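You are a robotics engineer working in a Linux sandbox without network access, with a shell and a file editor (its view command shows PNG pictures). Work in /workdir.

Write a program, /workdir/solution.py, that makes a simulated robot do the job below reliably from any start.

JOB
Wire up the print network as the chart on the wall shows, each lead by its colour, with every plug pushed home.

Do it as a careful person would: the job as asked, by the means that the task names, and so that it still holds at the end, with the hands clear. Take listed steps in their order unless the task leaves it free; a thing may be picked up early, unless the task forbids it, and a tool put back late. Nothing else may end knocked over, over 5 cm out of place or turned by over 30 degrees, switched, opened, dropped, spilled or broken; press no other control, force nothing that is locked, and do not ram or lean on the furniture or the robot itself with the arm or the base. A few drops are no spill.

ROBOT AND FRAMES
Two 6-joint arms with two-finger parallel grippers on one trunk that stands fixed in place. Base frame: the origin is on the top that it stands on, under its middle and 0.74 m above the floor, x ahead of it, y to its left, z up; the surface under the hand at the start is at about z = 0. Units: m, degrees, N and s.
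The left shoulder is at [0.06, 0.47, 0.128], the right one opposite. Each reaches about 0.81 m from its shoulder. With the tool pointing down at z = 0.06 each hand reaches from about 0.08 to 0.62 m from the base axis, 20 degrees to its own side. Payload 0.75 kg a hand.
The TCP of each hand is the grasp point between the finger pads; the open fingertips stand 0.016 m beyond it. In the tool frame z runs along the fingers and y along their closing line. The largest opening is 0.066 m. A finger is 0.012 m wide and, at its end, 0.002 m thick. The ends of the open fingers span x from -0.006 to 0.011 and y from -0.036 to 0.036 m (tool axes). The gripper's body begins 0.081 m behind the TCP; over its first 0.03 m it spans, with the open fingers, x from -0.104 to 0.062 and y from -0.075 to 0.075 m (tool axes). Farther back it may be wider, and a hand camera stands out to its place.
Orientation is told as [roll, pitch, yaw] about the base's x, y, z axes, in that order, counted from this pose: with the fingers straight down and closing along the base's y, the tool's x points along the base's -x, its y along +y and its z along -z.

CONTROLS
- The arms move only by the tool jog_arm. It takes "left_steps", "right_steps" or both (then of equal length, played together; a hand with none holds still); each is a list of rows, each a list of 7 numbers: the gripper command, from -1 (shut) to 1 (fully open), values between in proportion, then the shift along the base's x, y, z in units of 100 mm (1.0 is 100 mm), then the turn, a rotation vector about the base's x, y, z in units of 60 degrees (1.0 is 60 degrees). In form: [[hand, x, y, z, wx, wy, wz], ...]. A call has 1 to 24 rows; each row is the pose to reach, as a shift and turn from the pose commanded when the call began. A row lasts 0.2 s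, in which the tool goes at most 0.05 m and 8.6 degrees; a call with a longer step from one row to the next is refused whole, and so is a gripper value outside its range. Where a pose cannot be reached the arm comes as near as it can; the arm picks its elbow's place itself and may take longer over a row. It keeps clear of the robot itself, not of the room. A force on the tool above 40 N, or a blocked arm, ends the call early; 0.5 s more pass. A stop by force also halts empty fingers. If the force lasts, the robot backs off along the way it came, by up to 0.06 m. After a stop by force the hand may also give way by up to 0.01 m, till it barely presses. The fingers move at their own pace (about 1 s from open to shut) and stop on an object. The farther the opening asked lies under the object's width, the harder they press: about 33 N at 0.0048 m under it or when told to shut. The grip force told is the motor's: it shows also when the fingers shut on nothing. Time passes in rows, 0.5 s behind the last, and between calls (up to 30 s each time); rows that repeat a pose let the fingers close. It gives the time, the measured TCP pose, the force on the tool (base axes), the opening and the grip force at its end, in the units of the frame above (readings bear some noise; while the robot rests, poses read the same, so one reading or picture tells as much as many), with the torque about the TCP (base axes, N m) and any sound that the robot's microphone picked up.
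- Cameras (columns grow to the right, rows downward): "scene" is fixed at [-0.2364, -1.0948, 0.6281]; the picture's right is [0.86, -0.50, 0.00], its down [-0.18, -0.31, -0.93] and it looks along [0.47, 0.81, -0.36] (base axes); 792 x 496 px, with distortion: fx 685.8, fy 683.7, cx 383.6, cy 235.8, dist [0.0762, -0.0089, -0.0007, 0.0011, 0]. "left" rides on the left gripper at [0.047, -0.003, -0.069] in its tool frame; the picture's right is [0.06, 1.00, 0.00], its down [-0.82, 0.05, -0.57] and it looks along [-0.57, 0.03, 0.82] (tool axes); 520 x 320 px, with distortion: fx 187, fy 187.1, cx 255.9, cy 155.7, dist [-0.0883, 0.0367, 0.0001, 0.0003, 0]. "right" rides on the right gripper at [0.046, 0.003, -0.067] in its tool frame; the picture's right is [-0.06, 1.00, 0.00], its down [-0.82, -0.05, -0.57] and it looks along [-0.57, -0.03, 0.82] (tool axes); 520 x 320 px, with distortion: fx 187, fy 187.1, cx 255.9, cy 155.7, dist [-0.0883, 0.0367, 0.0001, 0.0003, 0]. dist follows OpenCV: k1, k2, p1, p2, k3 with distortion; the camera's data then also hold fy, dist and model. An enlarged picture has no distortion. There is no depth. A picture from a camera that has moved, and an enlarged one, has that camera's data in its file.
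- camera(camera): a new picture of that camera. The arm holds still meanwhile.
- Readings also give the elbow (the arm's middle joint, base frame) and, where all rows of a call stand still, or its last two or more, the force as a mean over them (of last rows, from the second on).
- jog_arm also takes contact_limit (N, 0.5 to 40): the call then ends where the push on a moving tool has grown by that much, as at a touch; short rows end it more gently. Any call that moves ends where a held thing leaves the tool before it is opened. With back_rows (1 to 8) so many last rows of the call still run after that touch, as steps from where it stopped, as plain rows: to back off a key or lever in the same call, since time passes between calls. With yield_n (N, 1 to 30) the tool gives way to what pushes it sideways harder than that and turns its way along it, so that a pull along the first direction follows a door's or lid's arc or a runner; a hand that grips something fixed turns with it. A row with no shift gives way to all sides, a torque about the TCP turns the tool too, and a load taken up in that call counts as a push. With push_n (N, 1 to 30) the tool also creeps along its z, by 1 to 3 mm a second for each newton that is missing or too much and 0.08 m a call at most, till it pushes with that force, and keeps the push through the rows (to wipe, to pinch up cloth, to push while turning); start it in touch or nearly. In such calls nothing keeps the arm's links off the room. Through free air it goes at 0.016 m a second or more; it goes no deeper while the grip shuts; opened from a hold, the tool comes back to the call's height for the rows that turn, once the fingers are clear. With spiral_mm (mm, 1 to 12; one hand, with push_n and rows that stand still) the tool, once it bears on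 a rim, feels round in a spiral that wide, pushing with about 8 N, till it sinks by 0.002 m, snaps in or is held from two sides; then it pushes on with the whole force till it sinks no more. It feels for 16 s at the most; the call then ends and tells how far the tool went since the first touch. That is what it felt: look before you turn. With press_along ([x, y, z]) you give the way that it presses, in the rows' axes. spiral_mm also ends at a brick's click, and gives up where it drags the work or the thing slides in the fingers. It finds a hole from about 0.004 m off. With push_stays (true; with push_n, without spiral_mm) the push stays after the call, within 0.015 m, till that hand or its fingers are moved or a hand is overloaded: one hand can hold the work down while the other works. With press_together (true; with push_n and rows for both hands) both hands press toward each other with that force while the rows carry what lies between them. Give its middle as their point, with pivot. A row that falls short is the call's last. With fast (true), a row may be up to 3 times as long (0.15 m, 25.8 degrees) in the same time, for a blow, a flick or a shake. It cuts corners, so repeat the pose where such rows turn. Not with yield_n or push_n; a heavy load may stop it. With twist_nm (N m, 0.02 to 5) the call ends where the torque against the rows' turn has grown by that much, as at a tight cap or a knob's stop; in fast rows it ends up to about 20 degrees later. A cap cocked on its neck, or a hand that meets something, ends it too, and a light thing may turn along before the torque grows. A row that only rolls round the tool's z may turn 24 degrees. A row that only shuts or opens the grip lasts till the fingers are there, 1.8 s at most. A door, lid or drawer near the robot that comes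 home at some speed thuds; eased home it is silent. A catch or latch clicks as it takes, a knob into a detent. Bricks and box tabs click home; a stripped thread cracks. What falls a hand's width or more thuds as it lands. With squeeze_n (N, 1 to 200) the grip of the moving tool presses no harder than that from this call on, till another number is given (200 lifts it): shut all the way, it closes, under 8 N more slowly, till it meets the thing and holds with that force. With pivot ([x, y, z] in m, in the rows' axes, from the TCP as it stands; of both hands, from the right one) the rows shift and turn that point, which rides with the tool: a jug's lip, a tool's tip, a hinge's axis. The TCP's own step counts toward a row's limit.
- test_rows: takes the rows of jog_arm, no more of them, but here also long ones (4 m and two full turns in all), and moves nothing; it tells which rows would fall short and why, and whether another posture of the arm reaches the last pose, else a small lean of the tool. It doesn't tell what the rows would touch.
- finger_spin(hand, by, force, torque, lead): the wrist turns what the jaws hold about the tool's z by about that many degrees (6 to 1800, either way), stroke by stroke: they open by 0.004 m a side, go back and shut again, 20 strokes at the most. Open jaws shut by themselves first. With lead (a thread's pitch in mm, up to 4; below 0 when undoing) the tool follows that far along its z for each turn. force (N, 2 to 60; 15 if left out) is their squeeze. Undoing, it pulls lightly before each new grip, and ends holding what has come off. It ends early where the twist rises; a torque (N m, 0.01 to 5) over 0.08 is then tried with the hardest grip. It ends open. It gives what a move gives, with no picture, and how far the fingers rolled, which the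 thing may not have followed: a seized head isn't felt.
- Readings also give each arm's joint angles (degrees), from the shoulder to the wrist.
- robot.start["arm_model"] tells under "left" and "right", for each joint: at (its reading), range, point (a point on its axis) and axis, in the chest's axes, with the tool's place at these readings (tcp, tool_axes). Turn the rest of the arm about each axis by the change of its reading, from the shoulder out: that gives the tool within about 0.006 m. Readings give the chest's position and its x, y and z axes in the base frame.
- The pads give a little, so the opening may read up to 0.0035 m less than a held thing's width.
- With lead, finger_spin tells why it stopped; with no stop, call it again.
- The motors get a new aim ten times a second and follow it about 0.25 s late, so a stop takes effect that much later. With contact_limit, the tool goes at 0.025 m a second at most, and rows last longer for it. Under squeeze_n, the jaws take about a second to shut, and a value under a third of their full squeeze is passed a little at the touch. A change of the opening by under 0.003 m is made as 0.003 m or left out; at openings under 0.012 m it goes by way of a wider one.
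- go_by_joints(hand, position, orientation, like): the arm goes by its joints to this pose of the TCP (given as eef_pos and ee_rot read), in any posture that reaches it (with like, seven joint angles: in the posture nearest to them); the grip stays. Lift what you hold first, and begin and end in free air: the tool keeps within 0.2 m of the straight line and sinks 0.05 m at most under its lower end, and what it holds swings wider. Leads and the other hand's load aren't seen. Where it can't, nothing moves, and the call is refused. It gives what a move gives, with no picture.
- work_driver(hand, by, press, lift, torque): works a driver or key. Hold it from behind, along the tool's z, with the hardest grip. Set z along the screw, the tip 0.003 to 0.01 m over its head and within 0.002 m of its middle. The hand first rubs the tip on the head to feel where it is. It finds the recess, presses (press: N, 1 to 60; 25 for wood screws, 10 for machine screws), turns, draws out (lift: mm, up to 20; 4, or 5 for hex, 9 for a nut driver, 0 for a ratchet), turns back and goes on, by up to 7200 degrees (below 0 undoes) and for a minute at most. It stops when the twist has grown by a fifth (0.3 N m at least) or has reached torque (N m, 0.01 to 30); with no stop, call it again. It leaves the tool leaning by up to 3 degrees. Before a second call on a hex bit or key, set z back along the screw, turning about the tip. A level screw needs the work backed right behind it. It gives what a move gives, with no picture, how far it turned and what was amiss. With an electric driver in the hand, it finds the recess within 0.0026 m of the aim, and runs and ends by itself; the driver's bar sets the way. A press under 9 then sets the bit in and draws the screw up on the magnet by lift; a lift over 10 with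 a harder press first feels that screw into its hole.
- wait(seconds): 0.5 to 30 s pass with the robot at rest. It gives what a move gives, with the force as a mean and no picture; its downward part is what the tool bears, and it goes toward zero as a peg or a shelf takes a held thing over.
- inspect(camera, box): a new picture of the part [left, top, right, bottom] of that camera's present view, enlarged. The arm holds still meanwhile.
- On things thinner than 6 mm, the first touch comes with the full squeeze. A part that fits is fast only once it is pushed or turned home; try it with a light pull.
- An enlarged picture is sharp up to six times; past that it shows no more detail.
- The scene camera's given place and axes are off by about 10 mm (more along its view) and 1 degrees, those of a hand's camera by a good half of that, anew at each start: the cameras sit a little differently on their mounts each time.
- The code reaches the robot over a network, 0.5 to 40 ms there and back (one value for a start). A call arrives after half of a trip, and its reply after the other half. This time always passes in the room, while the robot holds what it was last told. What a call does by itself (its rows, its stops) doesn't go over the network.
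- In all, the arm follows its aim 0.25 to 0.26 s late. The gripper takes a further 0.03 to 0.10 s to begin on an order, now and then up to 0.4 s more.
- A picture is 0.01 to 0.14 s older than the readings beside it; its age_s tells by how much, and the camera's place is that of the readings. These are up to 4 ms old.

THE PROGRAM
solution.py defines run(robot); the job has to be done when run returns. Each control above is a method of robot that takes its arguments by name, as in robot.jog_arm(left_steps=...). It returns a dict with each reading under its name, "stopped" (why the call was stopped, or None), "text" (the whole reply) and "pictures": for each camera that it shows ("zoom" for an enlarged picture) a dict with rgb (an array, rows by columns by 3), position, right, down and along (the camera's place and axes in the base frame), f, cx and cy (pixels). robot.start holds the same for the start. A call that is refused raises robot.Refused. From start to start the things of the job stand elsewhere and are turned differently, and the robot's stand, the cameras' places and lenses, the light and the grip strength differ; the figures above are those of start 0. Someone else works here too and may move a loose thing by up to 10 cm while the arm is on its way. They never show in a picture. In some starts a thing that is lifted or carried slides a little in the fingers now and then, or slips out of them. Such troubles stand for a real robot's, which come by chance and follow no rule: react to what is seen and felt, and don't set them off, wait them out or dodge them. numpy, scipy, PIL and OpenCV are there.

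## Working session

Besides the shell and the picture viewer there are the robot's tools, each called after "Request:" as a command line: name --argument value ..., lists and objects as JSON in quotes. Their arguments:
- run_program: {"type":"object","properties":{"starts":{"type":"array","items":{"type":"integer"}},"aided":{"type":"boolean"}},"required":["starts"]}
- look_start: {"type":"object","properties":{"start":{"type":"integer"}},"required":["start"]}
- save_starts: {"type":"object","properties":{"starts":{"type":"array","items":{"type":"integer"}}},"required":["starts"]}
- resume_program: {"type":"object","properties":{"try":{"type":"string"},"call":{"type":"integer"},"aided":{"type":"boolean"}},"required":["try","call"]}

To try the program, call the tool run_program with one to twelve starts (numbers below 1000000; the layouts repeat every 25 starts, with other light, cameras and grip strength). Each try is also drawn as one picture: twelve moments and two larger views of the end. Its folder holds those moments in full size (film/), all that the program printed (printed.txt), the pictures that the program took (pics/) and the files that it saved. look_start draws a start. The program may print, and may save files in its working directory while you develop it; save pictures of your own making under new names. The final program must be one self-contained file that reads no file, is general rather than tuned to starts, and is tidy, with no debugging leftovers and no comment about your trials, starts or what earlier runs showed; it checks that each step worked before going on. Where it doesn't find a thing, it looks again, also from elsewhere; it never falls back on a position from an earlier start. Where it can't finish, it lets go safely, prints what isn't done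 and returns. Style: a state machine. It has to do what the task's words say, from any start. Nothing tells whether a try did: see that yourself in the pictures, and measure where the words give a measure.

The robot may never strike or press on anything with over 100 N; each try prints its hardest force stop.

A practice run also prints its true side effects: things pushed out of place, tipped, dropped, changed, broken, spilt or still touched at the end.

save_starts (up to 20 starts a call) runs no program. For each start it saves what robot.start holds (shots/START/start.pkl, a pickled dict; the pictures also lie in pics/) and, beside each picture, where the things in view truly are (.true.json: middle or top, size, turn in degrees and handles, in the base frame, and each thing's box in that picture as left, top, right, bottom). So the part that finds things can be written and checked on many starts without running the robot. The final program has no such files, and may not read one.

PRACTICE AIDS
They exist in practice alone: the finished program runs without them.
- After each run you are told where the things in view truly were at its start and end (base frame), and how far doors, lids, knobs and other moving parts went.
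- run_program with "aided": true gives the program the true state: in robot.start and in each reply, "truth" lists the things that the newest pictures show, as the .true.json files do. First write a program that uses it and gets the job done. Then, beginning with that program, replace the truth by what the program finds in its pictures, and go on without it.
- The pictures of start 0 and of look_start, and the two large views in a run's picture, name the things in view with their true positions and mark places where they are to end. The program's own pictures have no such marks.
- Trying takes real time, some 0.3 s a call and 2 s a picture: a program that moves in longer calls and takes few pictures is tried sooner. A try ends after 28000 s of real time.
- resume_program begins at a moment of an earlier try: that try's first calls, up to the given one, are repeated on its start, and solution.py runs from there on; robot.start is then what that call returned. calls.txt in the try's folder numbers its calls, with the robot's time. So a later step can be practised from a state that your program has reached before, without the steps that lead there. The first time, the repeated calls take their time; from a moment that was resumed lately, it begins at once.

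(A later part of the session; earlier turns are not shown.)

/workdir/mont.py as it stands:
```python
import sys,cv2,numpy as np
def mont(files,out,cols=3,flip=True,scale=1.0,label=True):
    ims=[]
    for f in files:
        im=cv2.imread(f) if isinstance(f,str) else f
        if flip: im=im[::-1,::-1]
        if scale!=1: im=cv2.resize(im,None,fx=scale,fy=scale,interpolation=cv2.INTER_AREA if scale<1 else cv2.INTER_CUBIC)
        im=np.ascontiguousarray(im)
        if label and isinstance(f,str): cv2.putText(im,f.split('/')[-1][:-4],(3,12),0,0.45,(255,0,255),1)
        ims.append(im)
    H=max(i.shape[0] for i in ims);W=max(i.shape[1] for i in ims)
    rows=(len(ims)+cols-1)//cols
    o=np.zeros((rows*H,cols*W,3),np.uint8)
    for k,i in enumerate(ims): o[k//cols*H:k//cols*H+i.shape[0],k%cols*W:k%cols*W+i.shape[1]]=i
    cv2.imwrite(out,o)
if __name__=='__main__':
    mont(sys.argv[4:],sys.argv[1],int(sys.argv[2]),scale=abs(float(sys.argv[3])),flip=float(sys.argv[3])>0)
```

View /workdir/v/a.png

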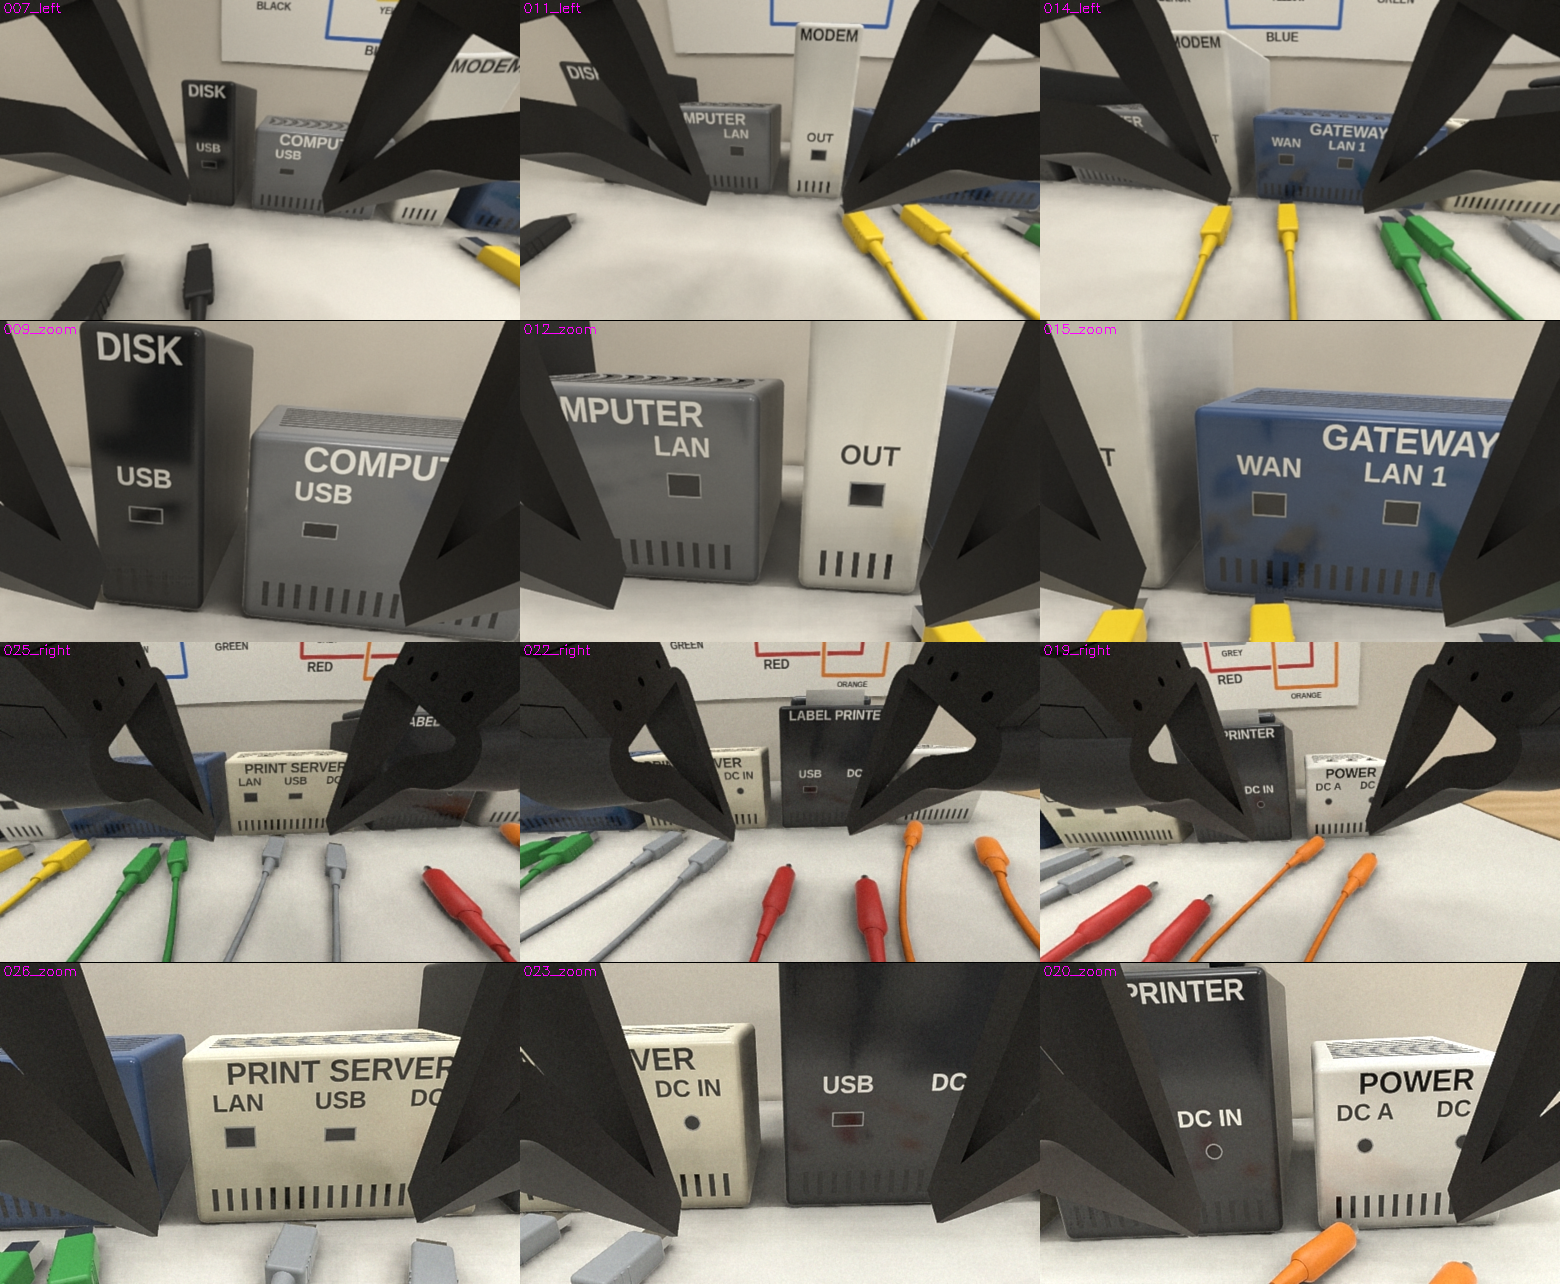

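```bash
cd /workdir; cat > lib0.py <<'E'
import numpy as np, time, os, pickle, sys
from scipy.spatial.transform import Rotation as Ro
R0=np.diag([-1.,1,-1])
def rot(rpy): return Ro.from_euler('xyz',rpy,degrees=True).as_matrix()@R0
def rv(v): return Ro.from_rotvec(v).as_matrix()
def lg(R): return Ro.from_matrix(R).as_rotvec()
def T(R,p):
    M=np.eye(4); M[:3,:3]=R; M[:3,3]=p; return M
J6=[0,1,3,4,5,6]
class Kin:
    def __init__(s,start,h):
        m=start['arm_model'][h]; c=np.array(start['chest position'])
        s.at=np.radians(m['at'])[J6]; s.pt=np.array(m['point'])[J6]+c; s.ax=np.array(m['axis'])[J6]; s.ax/=np.linalg.norm(s.ax,axis=1)[:,None]
        s.M=T(Ro.from_matrix(np.array(m['tool_axes']).T).as_matrix(),np.array(m['tcp'])+c)
    def fk(s,q):
        A=np.eye(4); P=[];X=[]
        for i in range(6):
            P.append(A[:3,:3]@s.pt[i]+A[:3,3]); X.append(A[:3,:3]@s.ax[i])
            R=rv(s.ax[i]*(q[i]-s.at[i])); A=A@T(R,s.pt[i]-R@s.pt[i])
        A=A@s.M; P=np.array(P);X=np.array(X)
        return A,np.vstack([np.cross(X,A[:3,3]-P).T,X.T]),P
    def ik(s,G,q):
        q=np.array(q,float)
        for _ in range(50):
            A,J,_=s.fk(q); e=np.r_[G[:3,3]-A[:3,3],lg(G[:3,:3]@A[:3,:3].T)]
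            if np.abs(e).max()<1e-7: break
            d=np.linalg.solve(J.T@J+1e-8*np.eye(6),J.T@e); q+=d*min(1,0.3/np.abs(d).max())
        return q
def pose(r,h): return T(rot(r[h+'_ee_rot']),r[h+'_eef_pos'])
def joints(r,h): return np.radians(r[h+'_joint angles'])[J6]
E
cat > solution.py <<'E'
import sys; sys.path.insert(0,'/workdir')
from lib0 import *
def run(robot):
    log=[]
    st={'r':robot.start}
    cmd={h:pose(robot.start,h) for h in ('left','right')}
    def go(h,G,g=1,hold=0,**kw):
        C=cmd[h]; d=G[:3,3]-C[:3,3]; dR=np.degrees(lg(G[:3,:3]@C[:3,:3].T))
        n=int(max(1,np.ceil(np.linalg.norm(d)/0.04),np.ceil(np.linalg.norm(dR)/7)))
        rows=[[g,*(d*10*k/n),*(dR/60*k/n)] for k in list(range(1,n+1))+[n]*hold]
        r=robot.jog_arm(**{h+'_steps':[[float(x) for x in w] for w in rows]},**kw); st['r']=r; cmd[h]=G.copy()
        if r['stopped']: print(r['stopped'])
        log.append((h,G.copy(),{k:v for k,v in r.items() if k!='pictures'}))
        return r
    rng=np.random.default_rng(0)
    for h,p in (('right',[0.36,-0.10,0.07]),('right',[0.36,-0.35,0.07]),('left',[0.36,0.10,0.07])):
        G=T(rot([0,-30,0]),p); go(h,G)
        for ax in range(3):
            for sg,n in ((1,8),(-1,16),(1,8)):
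                for k in range(n):
                    G=G.copy(); G[ax,3]+=sg*0.002; go(h,G)
        r=robot.wait(seconds=3); log.append((h,G.copy(),{k:v for k,v in r.items() if k!='pictures'}))
        for k in range(25):
            go(h,T(rv(rng.normal(size=3)*0.03)@rot([0,-30,0]),p+rng.normal(size=3)*0.008),hold=k%2*3)
    pickle.dump((robot.start,log),open('log.pkl','wb'))
E
```

```text
(no output)
```

Request:
run_program --starts '[0]'

```text
start 0: the program ran to its end; ended at 305 s after 369 calls; force stops 0; side effects: none; picture: runs/004_start0/film.png
truly, at the start (base frame, m): black usb lead middle [0.216, 0.343, 0.003]; black usb plug middle [0.313, 0.411, 0.006], turned -69.0 degrees; black usb plug middle [0.333, 0.36, 0.006], turned -69.0 degrees; blue network lead middle [0.147, 0.187, 0.003]; blue network plug middle [0.263, 0.214, 0.007], turned -90.0 degrees; blue network plug middle [0.263, 0.16, 0.007], turned -90.0 degrees; yellow network lead middle [0.258, 0.095, 0.003]; yellow network plug middle [0.367, 0.146, 0.007], turned -78.0 degrees; yellow network plug middle [0.378, 0.093, 0.007], turned -78.0 degrees; green network lead middle [0.255, -0.026, 0.004]; green network plug middle [0.363, 0.011, 0.007], turned -87.0 degrees; green network plug middle [0.374, -0.015, 0.007], turned -72.0 degrees; grey usb lead middle [0.262, -0.089, 0.003]; grey usb plug middle [0.379, -0.101, 0.006], turned -106.0 degrees; grey usb plug middle [0.362, -0.152, 0.006], turned -109.0 degrees; red power lead middle [0.203, -0.208, 0.003]
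truly, at the end (base frame, m): black usb lead middle [0.216, 0.343, 0.003]; black usb plug middle [0.313, 0.411, 0.006], turned -69.0 degrees; black usb plug middle [0.333, 0.36, 0.006], turned -69.0 degrees; blue network lead middle [0.147, 0.187, 0.003]; blue network plug middle [0.263, 0.214, 0.007], turned -90.0 degrees; blue network plug middle [0.263, 0.16, 0.007], turned -90.0 degrees; yellow network lead middle [0.258, 0.095, 0.003]; yellow network plug middle [0.367, 0.146, 0.007], turned -78.0 degrees; yellow network plug middle [0.378, 0.093, 0.007], turned -78.0 degrees; green network lead middle [0.255, -0.026, 0.004]; green network plug middle [0.363, 0.011, 0.007], turned -87.0 degrees; green network plug middle [0.374, -0.015, 0.007], turned -72.0 degrees; grey usb lead middle [0.262, -0.089, 0.003]; grey usb plug middle [0.379, -0.101, 0.006], turned -106.0 degrees; grey usb plug middle [0.362, -0.152, 0.006], turned -109.0 degrees; red power lead middle [0.203, -0.208, 0.003]
```

```bash
cd /workdir; cat > plot.py <<'E'
import cv2,numpy as np
COL=[(255,0,0),(0,160,0),(0,0,255),(200,150,0),(200,0,200),(0,150,255),(0,0,0),(120,120,120)]
def panel(series,w=780,h=220,title='',x=None,dots=False):
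    im=np.full((h,w,3),255,np.uint8)
    S=[np.asarray(s,float) for s in series]
    lo=min(np.nanmin(s) for s in S);hi=max(np.nanmax(s) for s in S);hi+=1e-9
    X=[np.arange(len(s)) if x is None else np.asarray(x if np.ndim(x[0])==0 else x[i],float) for i,s in enumerate(S)]
    x0=min(a.min() for a in X);x1=max(a.max() for a in X)+1e-9
    fy=lambda v:h-15-(v-lo)/(hi-lo)*(h-30); fx=lambda v:45+(v-x0)/(x1-x0)*(w-55)
    for v in np.linspace(lo,hi,5): cv2.line(im,(45,int(fy(v))),(w,int(fy(v))),(225,225,225)); cv2.putText(im,f'{v:.3g}',(0,int(fy(v))+4),0,0.35,(0,0,0))
    for v in np.linspace(x0,x1,6): cv2.putText(im,f'{v:.3g}',(int(fx(v))-15,h-2),0,0.35,(0,0,0))
    for k,s in enumerate(S):
        P=np.c_[fx(X[k]),fy(s)]; P=P[np.isfinite(P).all(1)].astype(np.int32)
        if not dots: cv2.polylines(im,[P],False,COL[k%8],1,cv2.LINE_AA)
        for p in P: cv2.circle(im,tuple(int(a) for a in p),1 if not dots else 2,COL[k%8],-1)
    cv2.putText(im,title,(50,12),0,0.45,(0,0,0)); return im
def grid(ps,cols,out):
    while len(ps)%cols: ps.append(np.full_like(ps[0],255))
    cv2.imwrite(out,np.vstack([np.hstack(ps[i:i+cols]) for i in range(0,len(ps),cols)]))
E
cat > an1.py <<'E'
from lib0 import *
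from plot import *
start,log=pickle.load(open('runs/004_start0/log.pkl','rb'))
K={h:Kin(start,h) for h in ('left','right')}
D=[];E=[];Q=[];QC=[];TA=[]
for h,G,r in log:
    q=joints(r,h); A,J,_=K[h].fk(q); P=pose(r,h)
    E.append(np.r_[(P[:3,3]-A[:3,3])*1e3,np.degrees(lg(P[:3,:3]@A[:3,:3].T))])
    qm=K[h].ik(P,q); qc=K[h].ik(G,q); D.append(np.degrees(qc-qm)); Q.append(np.degrees(qm));QC.append(np.degrees(qc))
    TA.append(J.T@np.r_[r[h+'_force'],r[h+'_torque']])
E=np.array(E);D=np.array(D);Q=np.array(Q);QC=np.array(QC);TA=np.array(TA)
print(E.mean(0),E.std(0))
ps=[]
for i in range(6):
    ps.append(panel([D[:,i],np.r_[0,np.diff(Q[:,i])].clip(-1,1)],title=f'joint {i} cmd-meas, dq',w=1100,h=170))
    ps[-1]=np.hstack([ps[-1],panel([TA[:,i]],x=D[:,i],dots=True,w=400,h=170,title='tau vs defl')])
grid(ps,1,'v/a.png')
print(log[97][2]['text'])
E
python3 an1.py
```

```text
[-0.02376105  0.09816889  0.25592476 -0.00511598  0.01026088 -0.00078192] [0.22034514 0.23773404 0.28500512 0.05188787 0.04546375 0.05491675]
t: 75.4
left_eef_pos: [0.3376, 0.1014, 0.2683]
left_ee_rot: [0.7, 0.6, -0.4]
left_force: [-0.1, -0.4, -1.5]
left_mean force: [-0.32, 0.51, -0.65]
left_torque: [-0.07, -0.05, 0.02]
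left_finger_gap: 0.0659
left_grasp_force: 0.1
left_joint angles: [53.0, 24.6, 0.0, 47.4, 0.1, 108.9, 52.6]
left_elbow: [0.1678, 0.3269, 0.376]
right_eef_pos: [0.3579, -0.1036, 0.06]
right_ee_rot: [-1.1, -29.8, 0.9]
right_force: [0.9, 0.5, -4.2]
right_mean force: [0.78, 0.7, -4.9]
right_torque: [0.12, -0.11, 0.13]
right_finger_gap: 0.0659
right_grasp_force: 0.0
right_joint angles: [61.7, 20.6, 0.0, 100.3, -35.2, 50.2, 82.0]
right_elbow: [0.137, -0.328, 0.3878]
chest position: [-0.0, -0.0001, 0.1277]
chest axes: [[1.0, 0.0, 0.0], [0.0, 1.0, 0.0], [0.0, 0.0, 1.0]]
```

View /workdir/v/a.png

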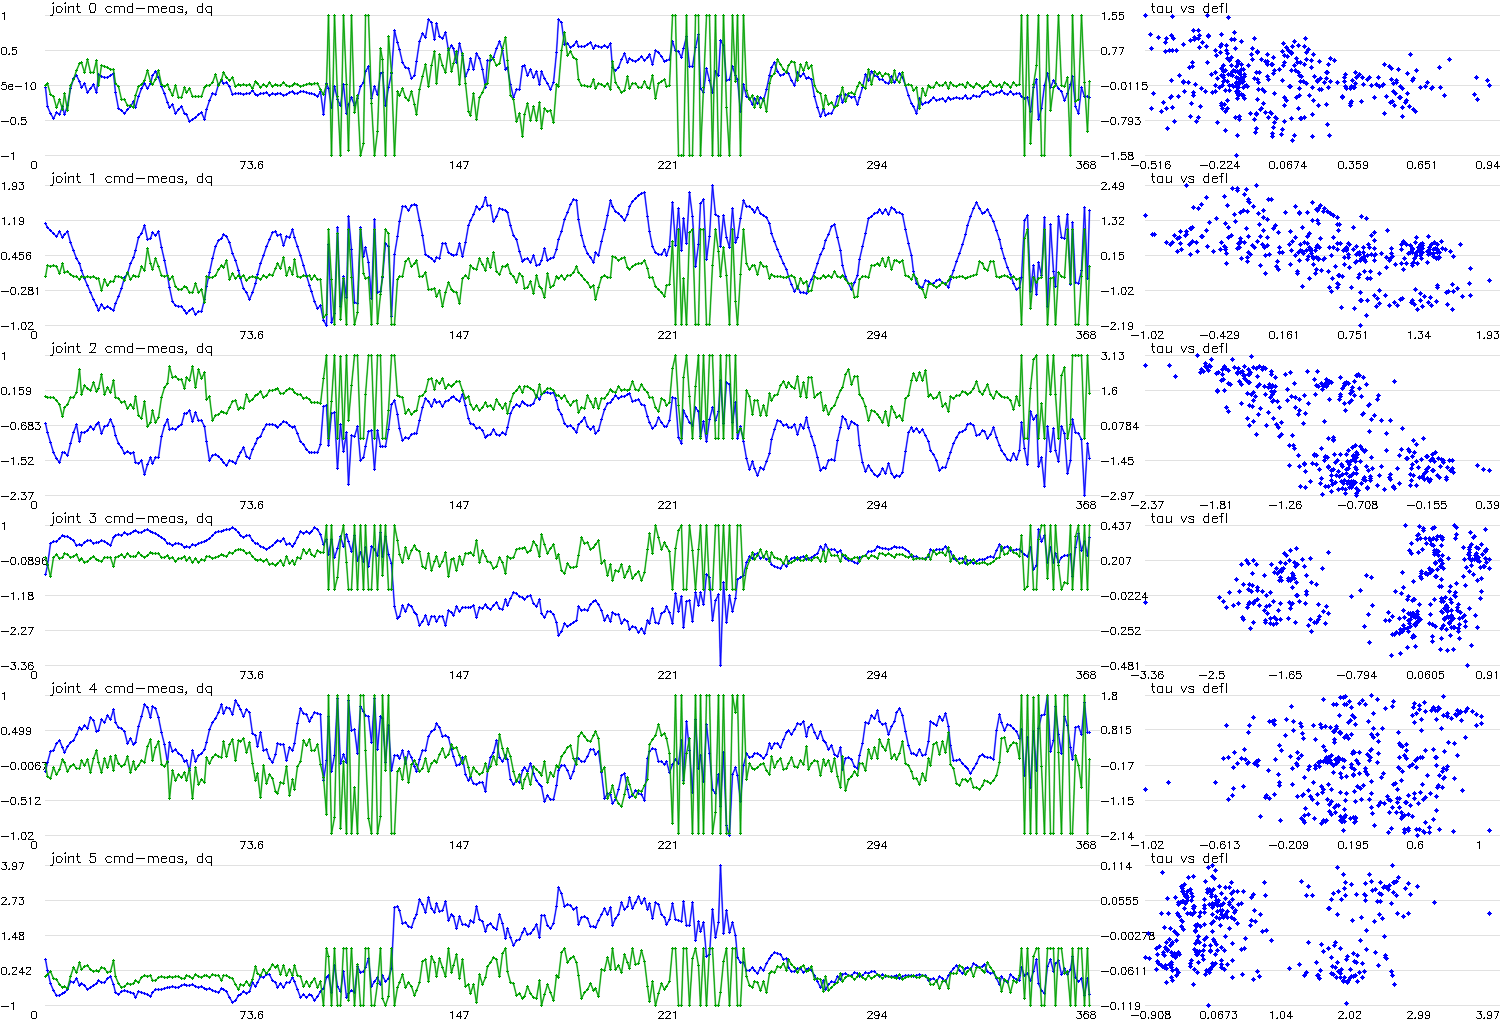

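```bash
cd /workdir; cat > an2.py <<'E'
from lib0 import *
from plot import *
from scipy.optimize import least_squares
np.set_printoptions(precision=3,suppress=True,linewidth=150)
start,log=pickle.load(open('runs/004_start0/log.pkl','rb'))
K={h:Kin(start,h) for h in ('left','right')}
h='right'
L=[l for l in log if l[0]==h]
Q=[];TA=[];QC=[];JI=[];PP=[]
for _,G,r in L:
    q=joints(r,h); A,J,_=K[h].fk(q); P=pose(r,h)
    Q.append(K[h].ik(P,q)); qc=K[h].ik(G,q); QC.append(qc); Jc=K[h].fk(qc)[1]
    # offset: position shift in base, rotation in tool frame
    B=np.eye(6); B[3:,3:]=G[:3,:3]; JI.append(np.linalg.solve(Jc,B))
    TA.append(J.T@np.r_[r[h+'_force'],r[h+'_torque']]); PP.append(np.r_[G[:3,3],P[:3,3]])
Q,TA,QC,JI,PP=map(np.array,(Q,TA,QC,JI,PP))
def res(x):
    D=np.degrees(QC+JI@x[:6]-Q)
    return (D+TA*x[6:12]).ravel()
s=least_squares(res,np.r_[np.zeros(6),np.ones(6)]); print(s.x[:3]*1e3,np.degrees(s.x[3:6]),s.x[6:],res(s.x).reshape(-1,6).std(0))
D=np.degrees(QC+JI@s.x[:6]-Q)
ps=[]
for i in range(6):
    ps.append(np.hstack([panel([D[:,i],-TA[:,i]*s.x[6+i]],title=f'joint {i} cmd-meas, tau',w=900,h=170),panel([np.degrees(Q[1:97,i])],x=np.degrees(QC[1:97,i]),w=300,h=170),panel([TA[:,i]],x=D[:,i],dots=True,w=300,h=170,title='tau vs defl')]))
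grid(ps,1,'v/a.png')
for k in range(1,40): print((PP[k,:3]*1e3).round(1),(PP[k,3:]*1e3).round(1),L[k][2]['right_ee_rot'],L[k][2]['right_force'])
E
python3 an2.py
```

```text
[-1.645 -1.165  3.669] [-0.671 -0.183  0.139] [ 0.129  0.549  0.177 -0.435 -0.065 -2.371] [0.211 0.553 0.209 0.419 0.302 0.414]
[ 362. -100.   70.] [ 357.7 -101.5   73.5] [0.2, -29.9, 0.3] [-1.0, -0.6, 3.2]
[ 364. -100.   70.] [ 360.  -101.9   72.7] [0.0, -30.3, 0.5] [-1.5, -2.2, 3.0]
[ 366. -100.   70.] [ 361.  -102.7   70.9] [-0.2, -30.2, 0.5] [-3.8, -4.8, 2.0]
[ 368. -100.   70.] [ 363.1 -103.6   69.6] [-0.2, -30.1, 0.3] [-4.3, -7.2, 1.0]
[ 370. -100.   70.] [ 365.  -103.6   70.1] [-0.2, -30.2, 0.4] [-3.5, -7.0, 1.4]
[ 372. -100.   70.] [ 368.4 -103.6   70.4] [-0.3, -30.3, 0.4] [-5.0, -6.3, 1.3]
[ 374. -100.   70.] [ 369.6 -103.1   70.9] [-0.3, -30.3, 0.5] [-4.4, -6.8, 1.0]
[ 376. -100.   70.] [ 372.3 -103.8   71. ] [-0.3, -30.3, 0.5] [-4.2, -7.1, 0.4]
[ 374. -100.   70.] [ 372.4 -103.7   70.7] [-0.3, -30.3, 0.5] [-2.0, -1.5, 1.3]
[ 372. -100.   70.] [ 371.9 -103.2   70.7] [-0.1, -30.3, 0.2] [-0.1, 0.1, 2.4]
[ 370. -100.   70.] [ 370.2 -102.3   70.1] [0.0, -30.2, 0.2] [1.6, 3.7, 1.0]
[ 368. -100.   70.] [ 366.7 -103.6   67.2] [-0.3, -30.0, 0.3] [3.1, 5.2, 0.2]
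[ 366. -100.   70.] [ 364.6 -102.4   66.9] [-0.3, -30.0, 0.4] [3.8, 5.6, -0.2]
[ 364. -100.   70.] [ 363.1 -102.7   65.8] [-0.4, -30.0, 0.4] [3.1, 5.5, -0.3]
[ 362. -100.   70.] [ 360.5 -102.    64.9] [-0.5, -30.0, 0.5] [3.1, 6.9, -1.3]
[ 360. -100.   70.] [ 359.1 -101.4   64.4] [-0.4, -30.0, 0.5] [3.3, 7.2, -1.1]
[ 358. -100.   70.] [ 356.9 -102.4   62.5] [-0.7, -29.8, 0.6] [5.0, 7.9, -2.5]
[ 356. -100.   70.] [ 354.5 -101.9   62.2] [-0.9, -29.8, 0.8] [3.7, 5.4, -3.7]
[ 354. -100.   70.] [ 354.3 -103.    61.7] [-1.0, -29.8, 0.7] [5.8, 7.5, -2.5]
[ 352. -100.   70.] [ 351.6 -103.6   61.4] [-1.0, -29.8, 0.8] [4.8, 9.3, -2.7]
[ 350. -100.   70.] [ 349.8 -102.8   61.6] [-0.9, -29.8, 0.7] [6.2, 8.9, -4.0]
[ 348. -100.   70.] [ 347.8 -102.3   62. ] [-0.8, -29.8, 0.8] [5.0, 8.6, -3.0]
[ 346. -100.   70.] [ 346.2 -102.    62.3] [-0.8, -29.8, 0.8] [4.6, 8.6, -3.7]
[ 344. -100.   70.] [ 344.5 -102.6   61.5] [-0.8, -29.9, 0.7] [4.3, 8.9, -2.5]
[ 346. -100.   70.] [ 344.4 -102.8   61.6] [-0.9, -29.9, 0.7] [1.7, 2.3, -4.6]
[ 348. -100.   70.] [ 344.6 -102.8   61.8] [-1.0, -29.9, 0.9] [0.4, 0.4, -3.4]
[ 350. -100.   70.] [ 346.1 -103.    62.5] [-1.0, -29.9, 1.0] [-1.7, -1.9, -3.3]
[ 352. -100.   70.] [ 347.8 -103.4   63.8] [-1.0, -30.0, 1.1] [-0.8, -1.2, -3.3]
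[ 354. -100.   70.] [ 350.1 -103.9   64.5] [-1.0, -30.0, 0.9] [-0.9, -1.2, -4.2]
[ 356. -100.   70.] [ 352.4 -104.    65.9] [-0.8, -30.1, 0.8] [-2.3, -3.6, -0.9]
[ 358. -100.   70.] [ 355.1 -104.4   67.2] [-0.7, -30.2, 0.6] [-2.8, -3.7, 0.4]
[ 360. -100.   70.] [ 356.1 -104.9   67.2] [-0.7, -30.2, 0.6] [-2.8, -4.5, 0.4]
[360. -98.  70.] [ 357.1 -102.7   69.3] [-0.3, -30.3, 0.5] [-3.7, -5.9, 0.8]
[360. -96.  70.] [ 358.2 -100.4   70.4] [0.0, -30.4, 0.3] [-3.9, -7.7, 0.3]
[360. -94.  70.] [358.1 -99.7  70.1] [0.0, -30.4, 0.3] [-3.4, -8.1, -0.1]
[360. -92.  70.] [358.2 -96.5  69.1] [-0.1, -30.4, 0.4] [-3.4, -7.5, 0.2]
[360. -90.  70.] [358.9 -94.6  69.9] [0.0, -30.4, 0.1] [-3.2, -8.3, 0.2]
[360. -88.  70.] [359.4 -93.2  70.3] [0.1, -30.4, 0.1] [-3.6, -7.6, 0.3]
[360. -86.  70.] [360.  -90.9  70.4] [0.1, -30.4, 0.1] [-3.5, -7.2, 0.3]
```

View /workdir/v/a.png

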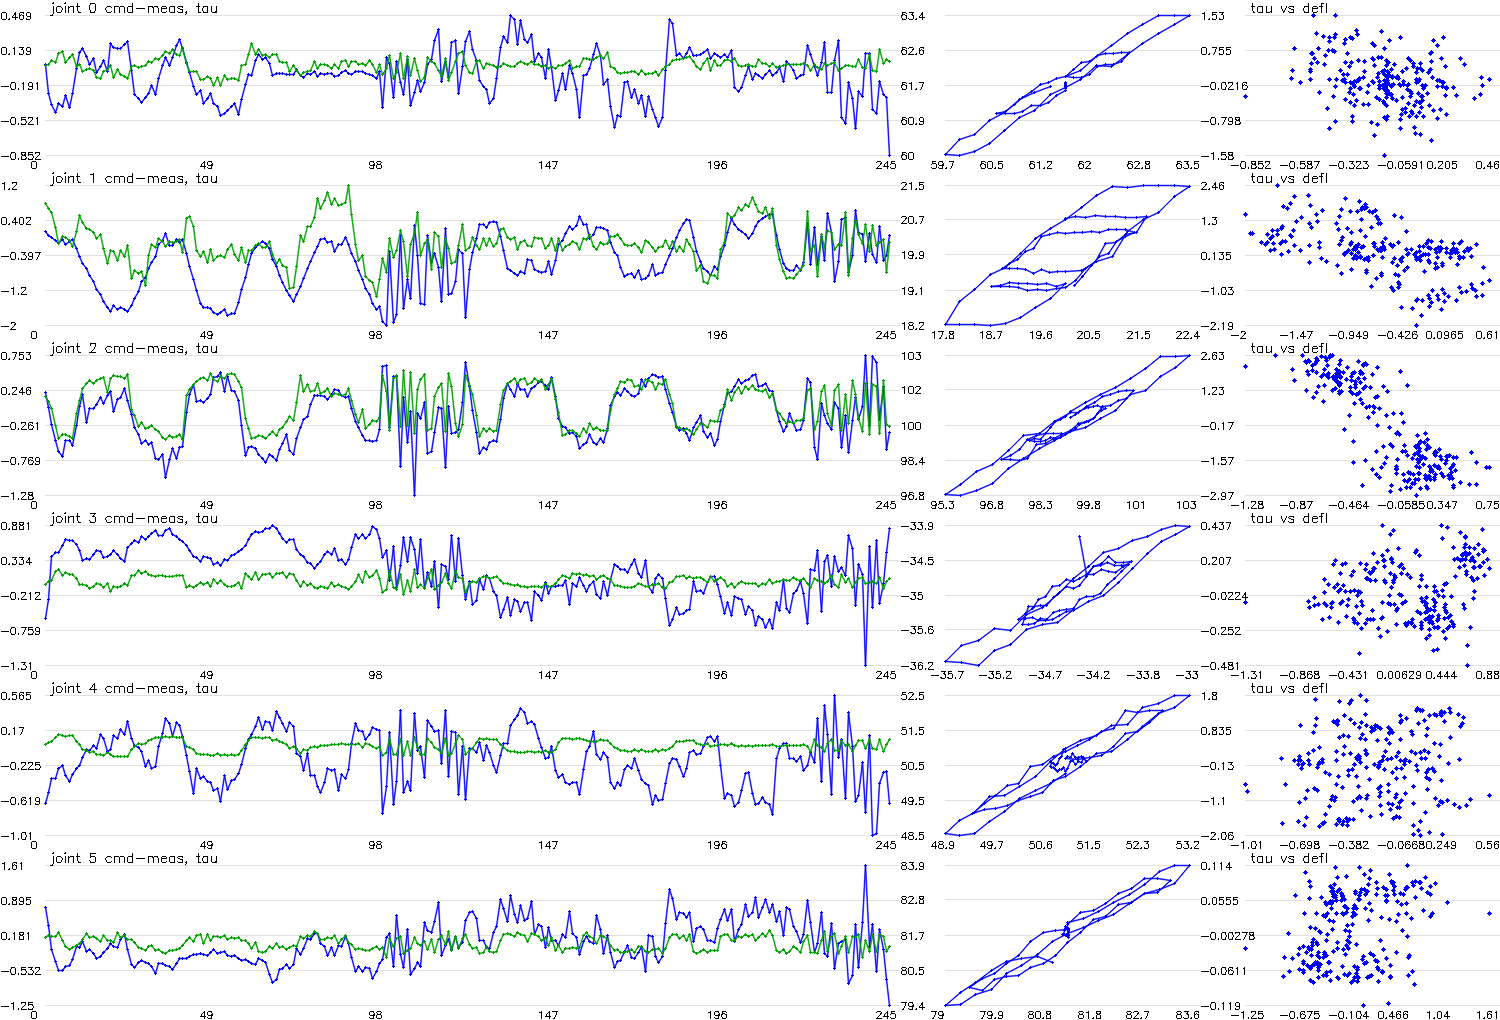

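```bash
cd /workdir; cat >> lib0.py <<'E'

class Dev:
    def __init__(s,robot):
        s.robot=robot; s.r=robot.start; s.g={'left':1,'right':1}; s.pics=[]; s.log=[]
        s.K={h:Kin(robot.start,h) for h in s.g} if 'arm_model' in robot.start else {h:Kin(pickle.load(open('/workdir/shots/0/start.pkl','rb')),h) for h in s.g}
    def pose(s,h): return pose(s.r,h)
    def jog(s,h,d,dR=(0,0,0),g=None,hold=0,step=0.04,**kw):
        if g is not None: s.g[h]=g
        d=np.array(d,float); dR=np.array(dR,float)
        n=int(max(1,np.ceil(np.linalg.norm(d)/step),np.ceil(np.linalg.norm(dR)/7)))
        rows=[[s.g[h],*(d*10*k/n),*(dR/60*k/n)] for k in list(range(1,n+1))+[n]*hold]
        s.r=s.robot.jog_arm(**{h+'_steps':[[float(x) for x in w] for w in rows]},**kw)
        if s.r['stopped']: print('STOP',s.r['stopped'])
        s.log.append((h,d,dR,{k:v for k,v in s.r.items() if k!='pictures'}))
        return s.r
    def go(s,h,G,g=None,n=1,**kw):
        for _ in range(n):
            C=s.pose(h); s.jog(h,G[:3,3]-C[:3,3],np.degrees(lg(G[:3,:3]@C[:3,:3].T)),g,**kw)
    def cam(s,h,box=None,tag=''):
        r=s.robot.camera(camera=h) if box is None else s.robot.inspect(camera=h,box=[float(b) for b in box])
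        p=dict(r['pictures'][h if box is None else 'zoom']); p.update(hand=h,tag=tag,truth=r.get('truth'))
        if h!='scene': p.update(pose=s.pose(h),q=joints(s.r,h),gap=s.r[h+'_finger_gap'],force=s.r[h+'_force'])
        s.pics.append(p); return p
    def save(s): pickle.dump((s.pics,s.log),open('pics.pkl','wb'))
    def show(s,h,t=''):
        r=s.r; print(t,r['t'],r[h+'_eef_pos'],r[h+'_ee_rot'],'F',r[h+'_force'],'gap',r[h+'_finger_gap'],r[h+'_grasp_force'],[l for l in r['text'].split('\n') if not l.startswith(('left_','right_','chest','t:','left joints','right joints'))])
E
cat > solution.py <<'E'
import sys; sys.path.insert(0,'/workdir')
from lib0 import *
def run(robot):
    d=Dev(robot)
    d.go('right',T(rot([0,-30,0]),[0.33,-0.30,0.16]))
    for h,ys in (('left',np.arange(0.0,0.42,0.035)),('right',np.arange(-0.44,0.05,0.035))):
        d.go(h,T(rot([0,-30,0]),[0.35,ys[0],0.12]))
        for k,y in enumerate(ys):
            for x,z,t in ((0.375,0.05,35),(0.375,0.085,30))[::1 if k%2 else -1]:
                d.go(h,T(rot([0,-t,0]),[x,y,z]))
                d.cam(h); 
                d.cam(h,[175,85,345,190]); d.cam(h,[175,150,345,255])
            print(h,y,d.r[h+'_joint angles'],d.r[h+'_elbow'])
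        if h=='right': break
        d.go(h,T(rot([0,-10,0]),[0.36,0.42,0.15]))
    d.save()
E
```

```text
(no output)
```

Request:
run_program --starts '[0]'

```text
start 0: the program ran to its end; ended at 54 s after 212 calls; force stops 0; side effects: none; picture: runs/005_start0/film.png
truly, at the start (base frame, m): black usb lead middle [0.216, 0.343, 0.003]; black usb plug middle [0.313, 0.411, 0.006], turned -69.0 degrees; black usb plug middle [0.333, 0.36, 0.006], turned -69.0 degrees; blue network lead middle [0.147, 0.187, 0.003]; blue network plug middle [0.263, 0.214, 0.007], turned -90.0 degrees; blue network plug middle [0.263, 0.16, 0.007], turned -90.0 degrees; yellow network lead middle [0.258, 0.095, 0.003]; yellow network plug middle [0.367, 0.146, 0.007], turned -78.0 degrees; yellow network plug middle [0.378, 0.093, 0.007], turned -78.0 degrees; green network lead middle [0.255, -0.026, 0.004]; green network plug middle [0.363, 0.011, 0.007], turned -87.0 degrees; green network plug middle [0.374, -0.015, 0.007], turned -72.0 degrees; grey usb lead middle [0.262, -0.089, 0.003]; grey usb plug middle [0.379, -0.101, 0.006], turned -106.0 degrees; grey usb plug middle [0.362, -0.152, 0.006], turned -109.0 degrees; red power lead middle [0.203, -0.208, 0.003]
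truly, at the end (base frame, m): black usb lead middle [0.216, 0.343, 0.003]; black usb plug middle [0.313, 0.411, 0.006], turned -69.0 degrees; black usb plug middle [0.333, 0.36, 0.006], turned -69.0 degrees; blue network lead middle [0.147, 0.187, 0.003]; blue network plug middle [0.263, 0.214, 0.007], turned -90.0 degrees; blue network plug middle [0.263, 0.16, 0.007], turned -90.0 degrees; yellow network lead middle [0.258, 0.095, 0.003]; yellow network plug middle [0.367, 0.146, 0.007], turned -78.0 degrees; yellow network plug middle [0.378, 0.093, 0.007], turned -78.0 degrees; green network lead middle [0.255, -0.026, 0.004]; green network plug middle [0.363, 0.011, 0.007], turned -87.0 degrees; green network plug middle [0.374, -0.015, 0.007], turned -72.0 degrees; grey usb lead middle [0.262, -0.089, 0.003]; grey usb plug middle [0.379, -0.101, 0.006], turned -106.0 degrees; grey usb plug middle [0.362, -0.152, 0.006], turned -109.0 degrees; red power lead middle [0.203, -0.208, 0.003]
left 0.0 [67.0, 38.0, 0.0, 73.4, -37.7, 58.9, 84.4] [0.1509, 0.2569, 0.3279]
left 0.035 [63.6, 30.5, 0.0, 79.2, -31.0, 60.3, 76.2] [0.1501, 0.288, 0.3558]
left 0.07 [63.4, 25.2, 0.0, 94.7, -42.1, 49.8, 89.1] [0.1409, 0.3079, 0.374]
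left 0.10500000000000001 [59.5, 19.7, 0.0, 97.6, -33.1, 52.0, 77.4] [0.14, 0.3351, 0.3902]
left 0.14 [58.7, 16.0, 0.0, 109.8, -45.6, 43.0, 90.1] [0.1328, 0.3501, 0.3999]
left 0.17500000000000002 [53.6, 9.7, 0.0, 112.8, -35.1, 44.4, 75.6] [0.125, 0.382, 0.4138]
left 0.21000000000000002 [52.1, 7.2, 0.0, 123.4, -50.1, 35.9, 91.3] [0.1189, 0.3939, 0.418]
left 0.24500000000000002 [46.3, 1.1, 0.0, 124.4, -35.2, 38.6, 70.7] [0.1049, 0.4229, 0.4269]
left 0.28 [43.1, 0.0, 0.0, 134.3, -54.3, 28.5, 88.6] [0.1039, 0.4292, 0.4281]
left 0.31500000000000006 [35.6, -7.1, 0.0, 133.6, -32.4, 33.0, 58.7] [0.0779, 0.4569, 0.4329]
left 0.35000000000000003 [30.8, -6.7, 0.0, 142.6, -54.9, 21.0, 79.7] [0.0811, 0.4582, 0.4331]
left 0.385 [21.3, -14.1, 0.0, 140.7, -22.1, 27.4, 38.3] [0.046, 0.4761, 0.4331]
right -0.44 [8.2, -11.2, 0.0, 148.0, -32.0, 9.7, 39.2] [0.0601, -0.4701, 0.4339]
right -0.405 [16.8, -13.4, 0.0, 140.9, -19.0, 25.7, 31.3] [0.0489, -0.473, 0.434]
right -0.37000000000000005 [25.8, -8.0, 0.0, 143.6, -51.8, 19.1, 72.5] [0.0749, -0.463, 0.4332]
right -0.3350000000000001 [32.7, -7.9, 0.0, 135.2, -31.5, 31.8, 55.5] [0.075, -0.4598, 0.433]
right -0.3000000000000001 [39.9, -1.5, 0.0, 135.7, -53.1, 27.4, 84.7] [0.1002, -0.437, 0.43]
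right -0.2650000000000001 [43.5, -0.1, 0.0, 126.3, -35.4, 37.0, 68.1] [0.103, -0.429, 0.4282]
right -0.23000000000000015 [50.7, 6.7, 0.0, 125.6, -51.2, 35.2, 91.7] [0.1202, -0.3968, 0.419]
right -0.19500000000000017 [52.4, 8.2, 0.0, 115.3, -35.3, 43.9, 74.9] [0.1221, -0.3891, 0.417]
right -0.1600000000000002 [56.6, 14.8, 0.0, 113.4, -46.7, 40.8, 90.9] [0.1341, -0.3578, 0.4029]
right -0.12500000000000022 [57.9, 17.9, 0.0, 101.5, -33.7, 50.2, 77.1] [0.1389, -0.3441, 0.3949]
right -0.09000000000000025 [62.3, 24.6, 0.0, 97.5, -42.7, 48.5, 89.5] [0.1429, -0.311, 0.376]
right -0.05500000000000027 [62.7, 29.0, 0.0, 84.0, -31.8, 57.9, 77.0] [0.1509, -0.2941, 0.3611]
right -0.020000000000000295 [65.4, 35.0, 0.0, 78.6, -38.1, 56.6, 84.7] [0.1522, -0.2689, 0.34]
right 0.01499999999999968 [65.9, 41.0, 0.0, 62.3, -29.8, 67.6, 75.0] [0.159, -0.249, 0.315]
```

```bash
cd /workdir; python3 - <<'E'
import pickle,numpy as np
from mont import mont
P,L=pickle.load(open('runs/005_start0/pics.pkl','rb'))
print(len(P)); print({k:v for k,v in P[1].items() if k not in('rgb','pose')})
idx=[3*i+j for i in (4,21,26,36,) for j in range(3)]
mont([P[i]['rgb'][:,:,::-1] for i in idx],'v/a.png',3)
E
```

```text
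156
{'position': array([ 0.3034, -0.0005,  0.112 ]), 'right': array([-0.0573,  0.9982, -0.0156]), 'down': array([0.4205, 0.0383, 0.9065]), 'along': array([ 0.9054,  0.0454, -0.422 ]), 'f': 556.4, 'cx': 247.1, 'cy': 216.6, 'age_s': 0.03, 'hand': 'left', 'tag': '', 'truth': None, 'q': array([ 1.13620934,  0.64751715,  1.1990412 , -0.52883476,  1.13446401,
        1.3247049 ]), 'gap': 0.0659, 'force': [-4.8, 10.6, 0.7]}
```

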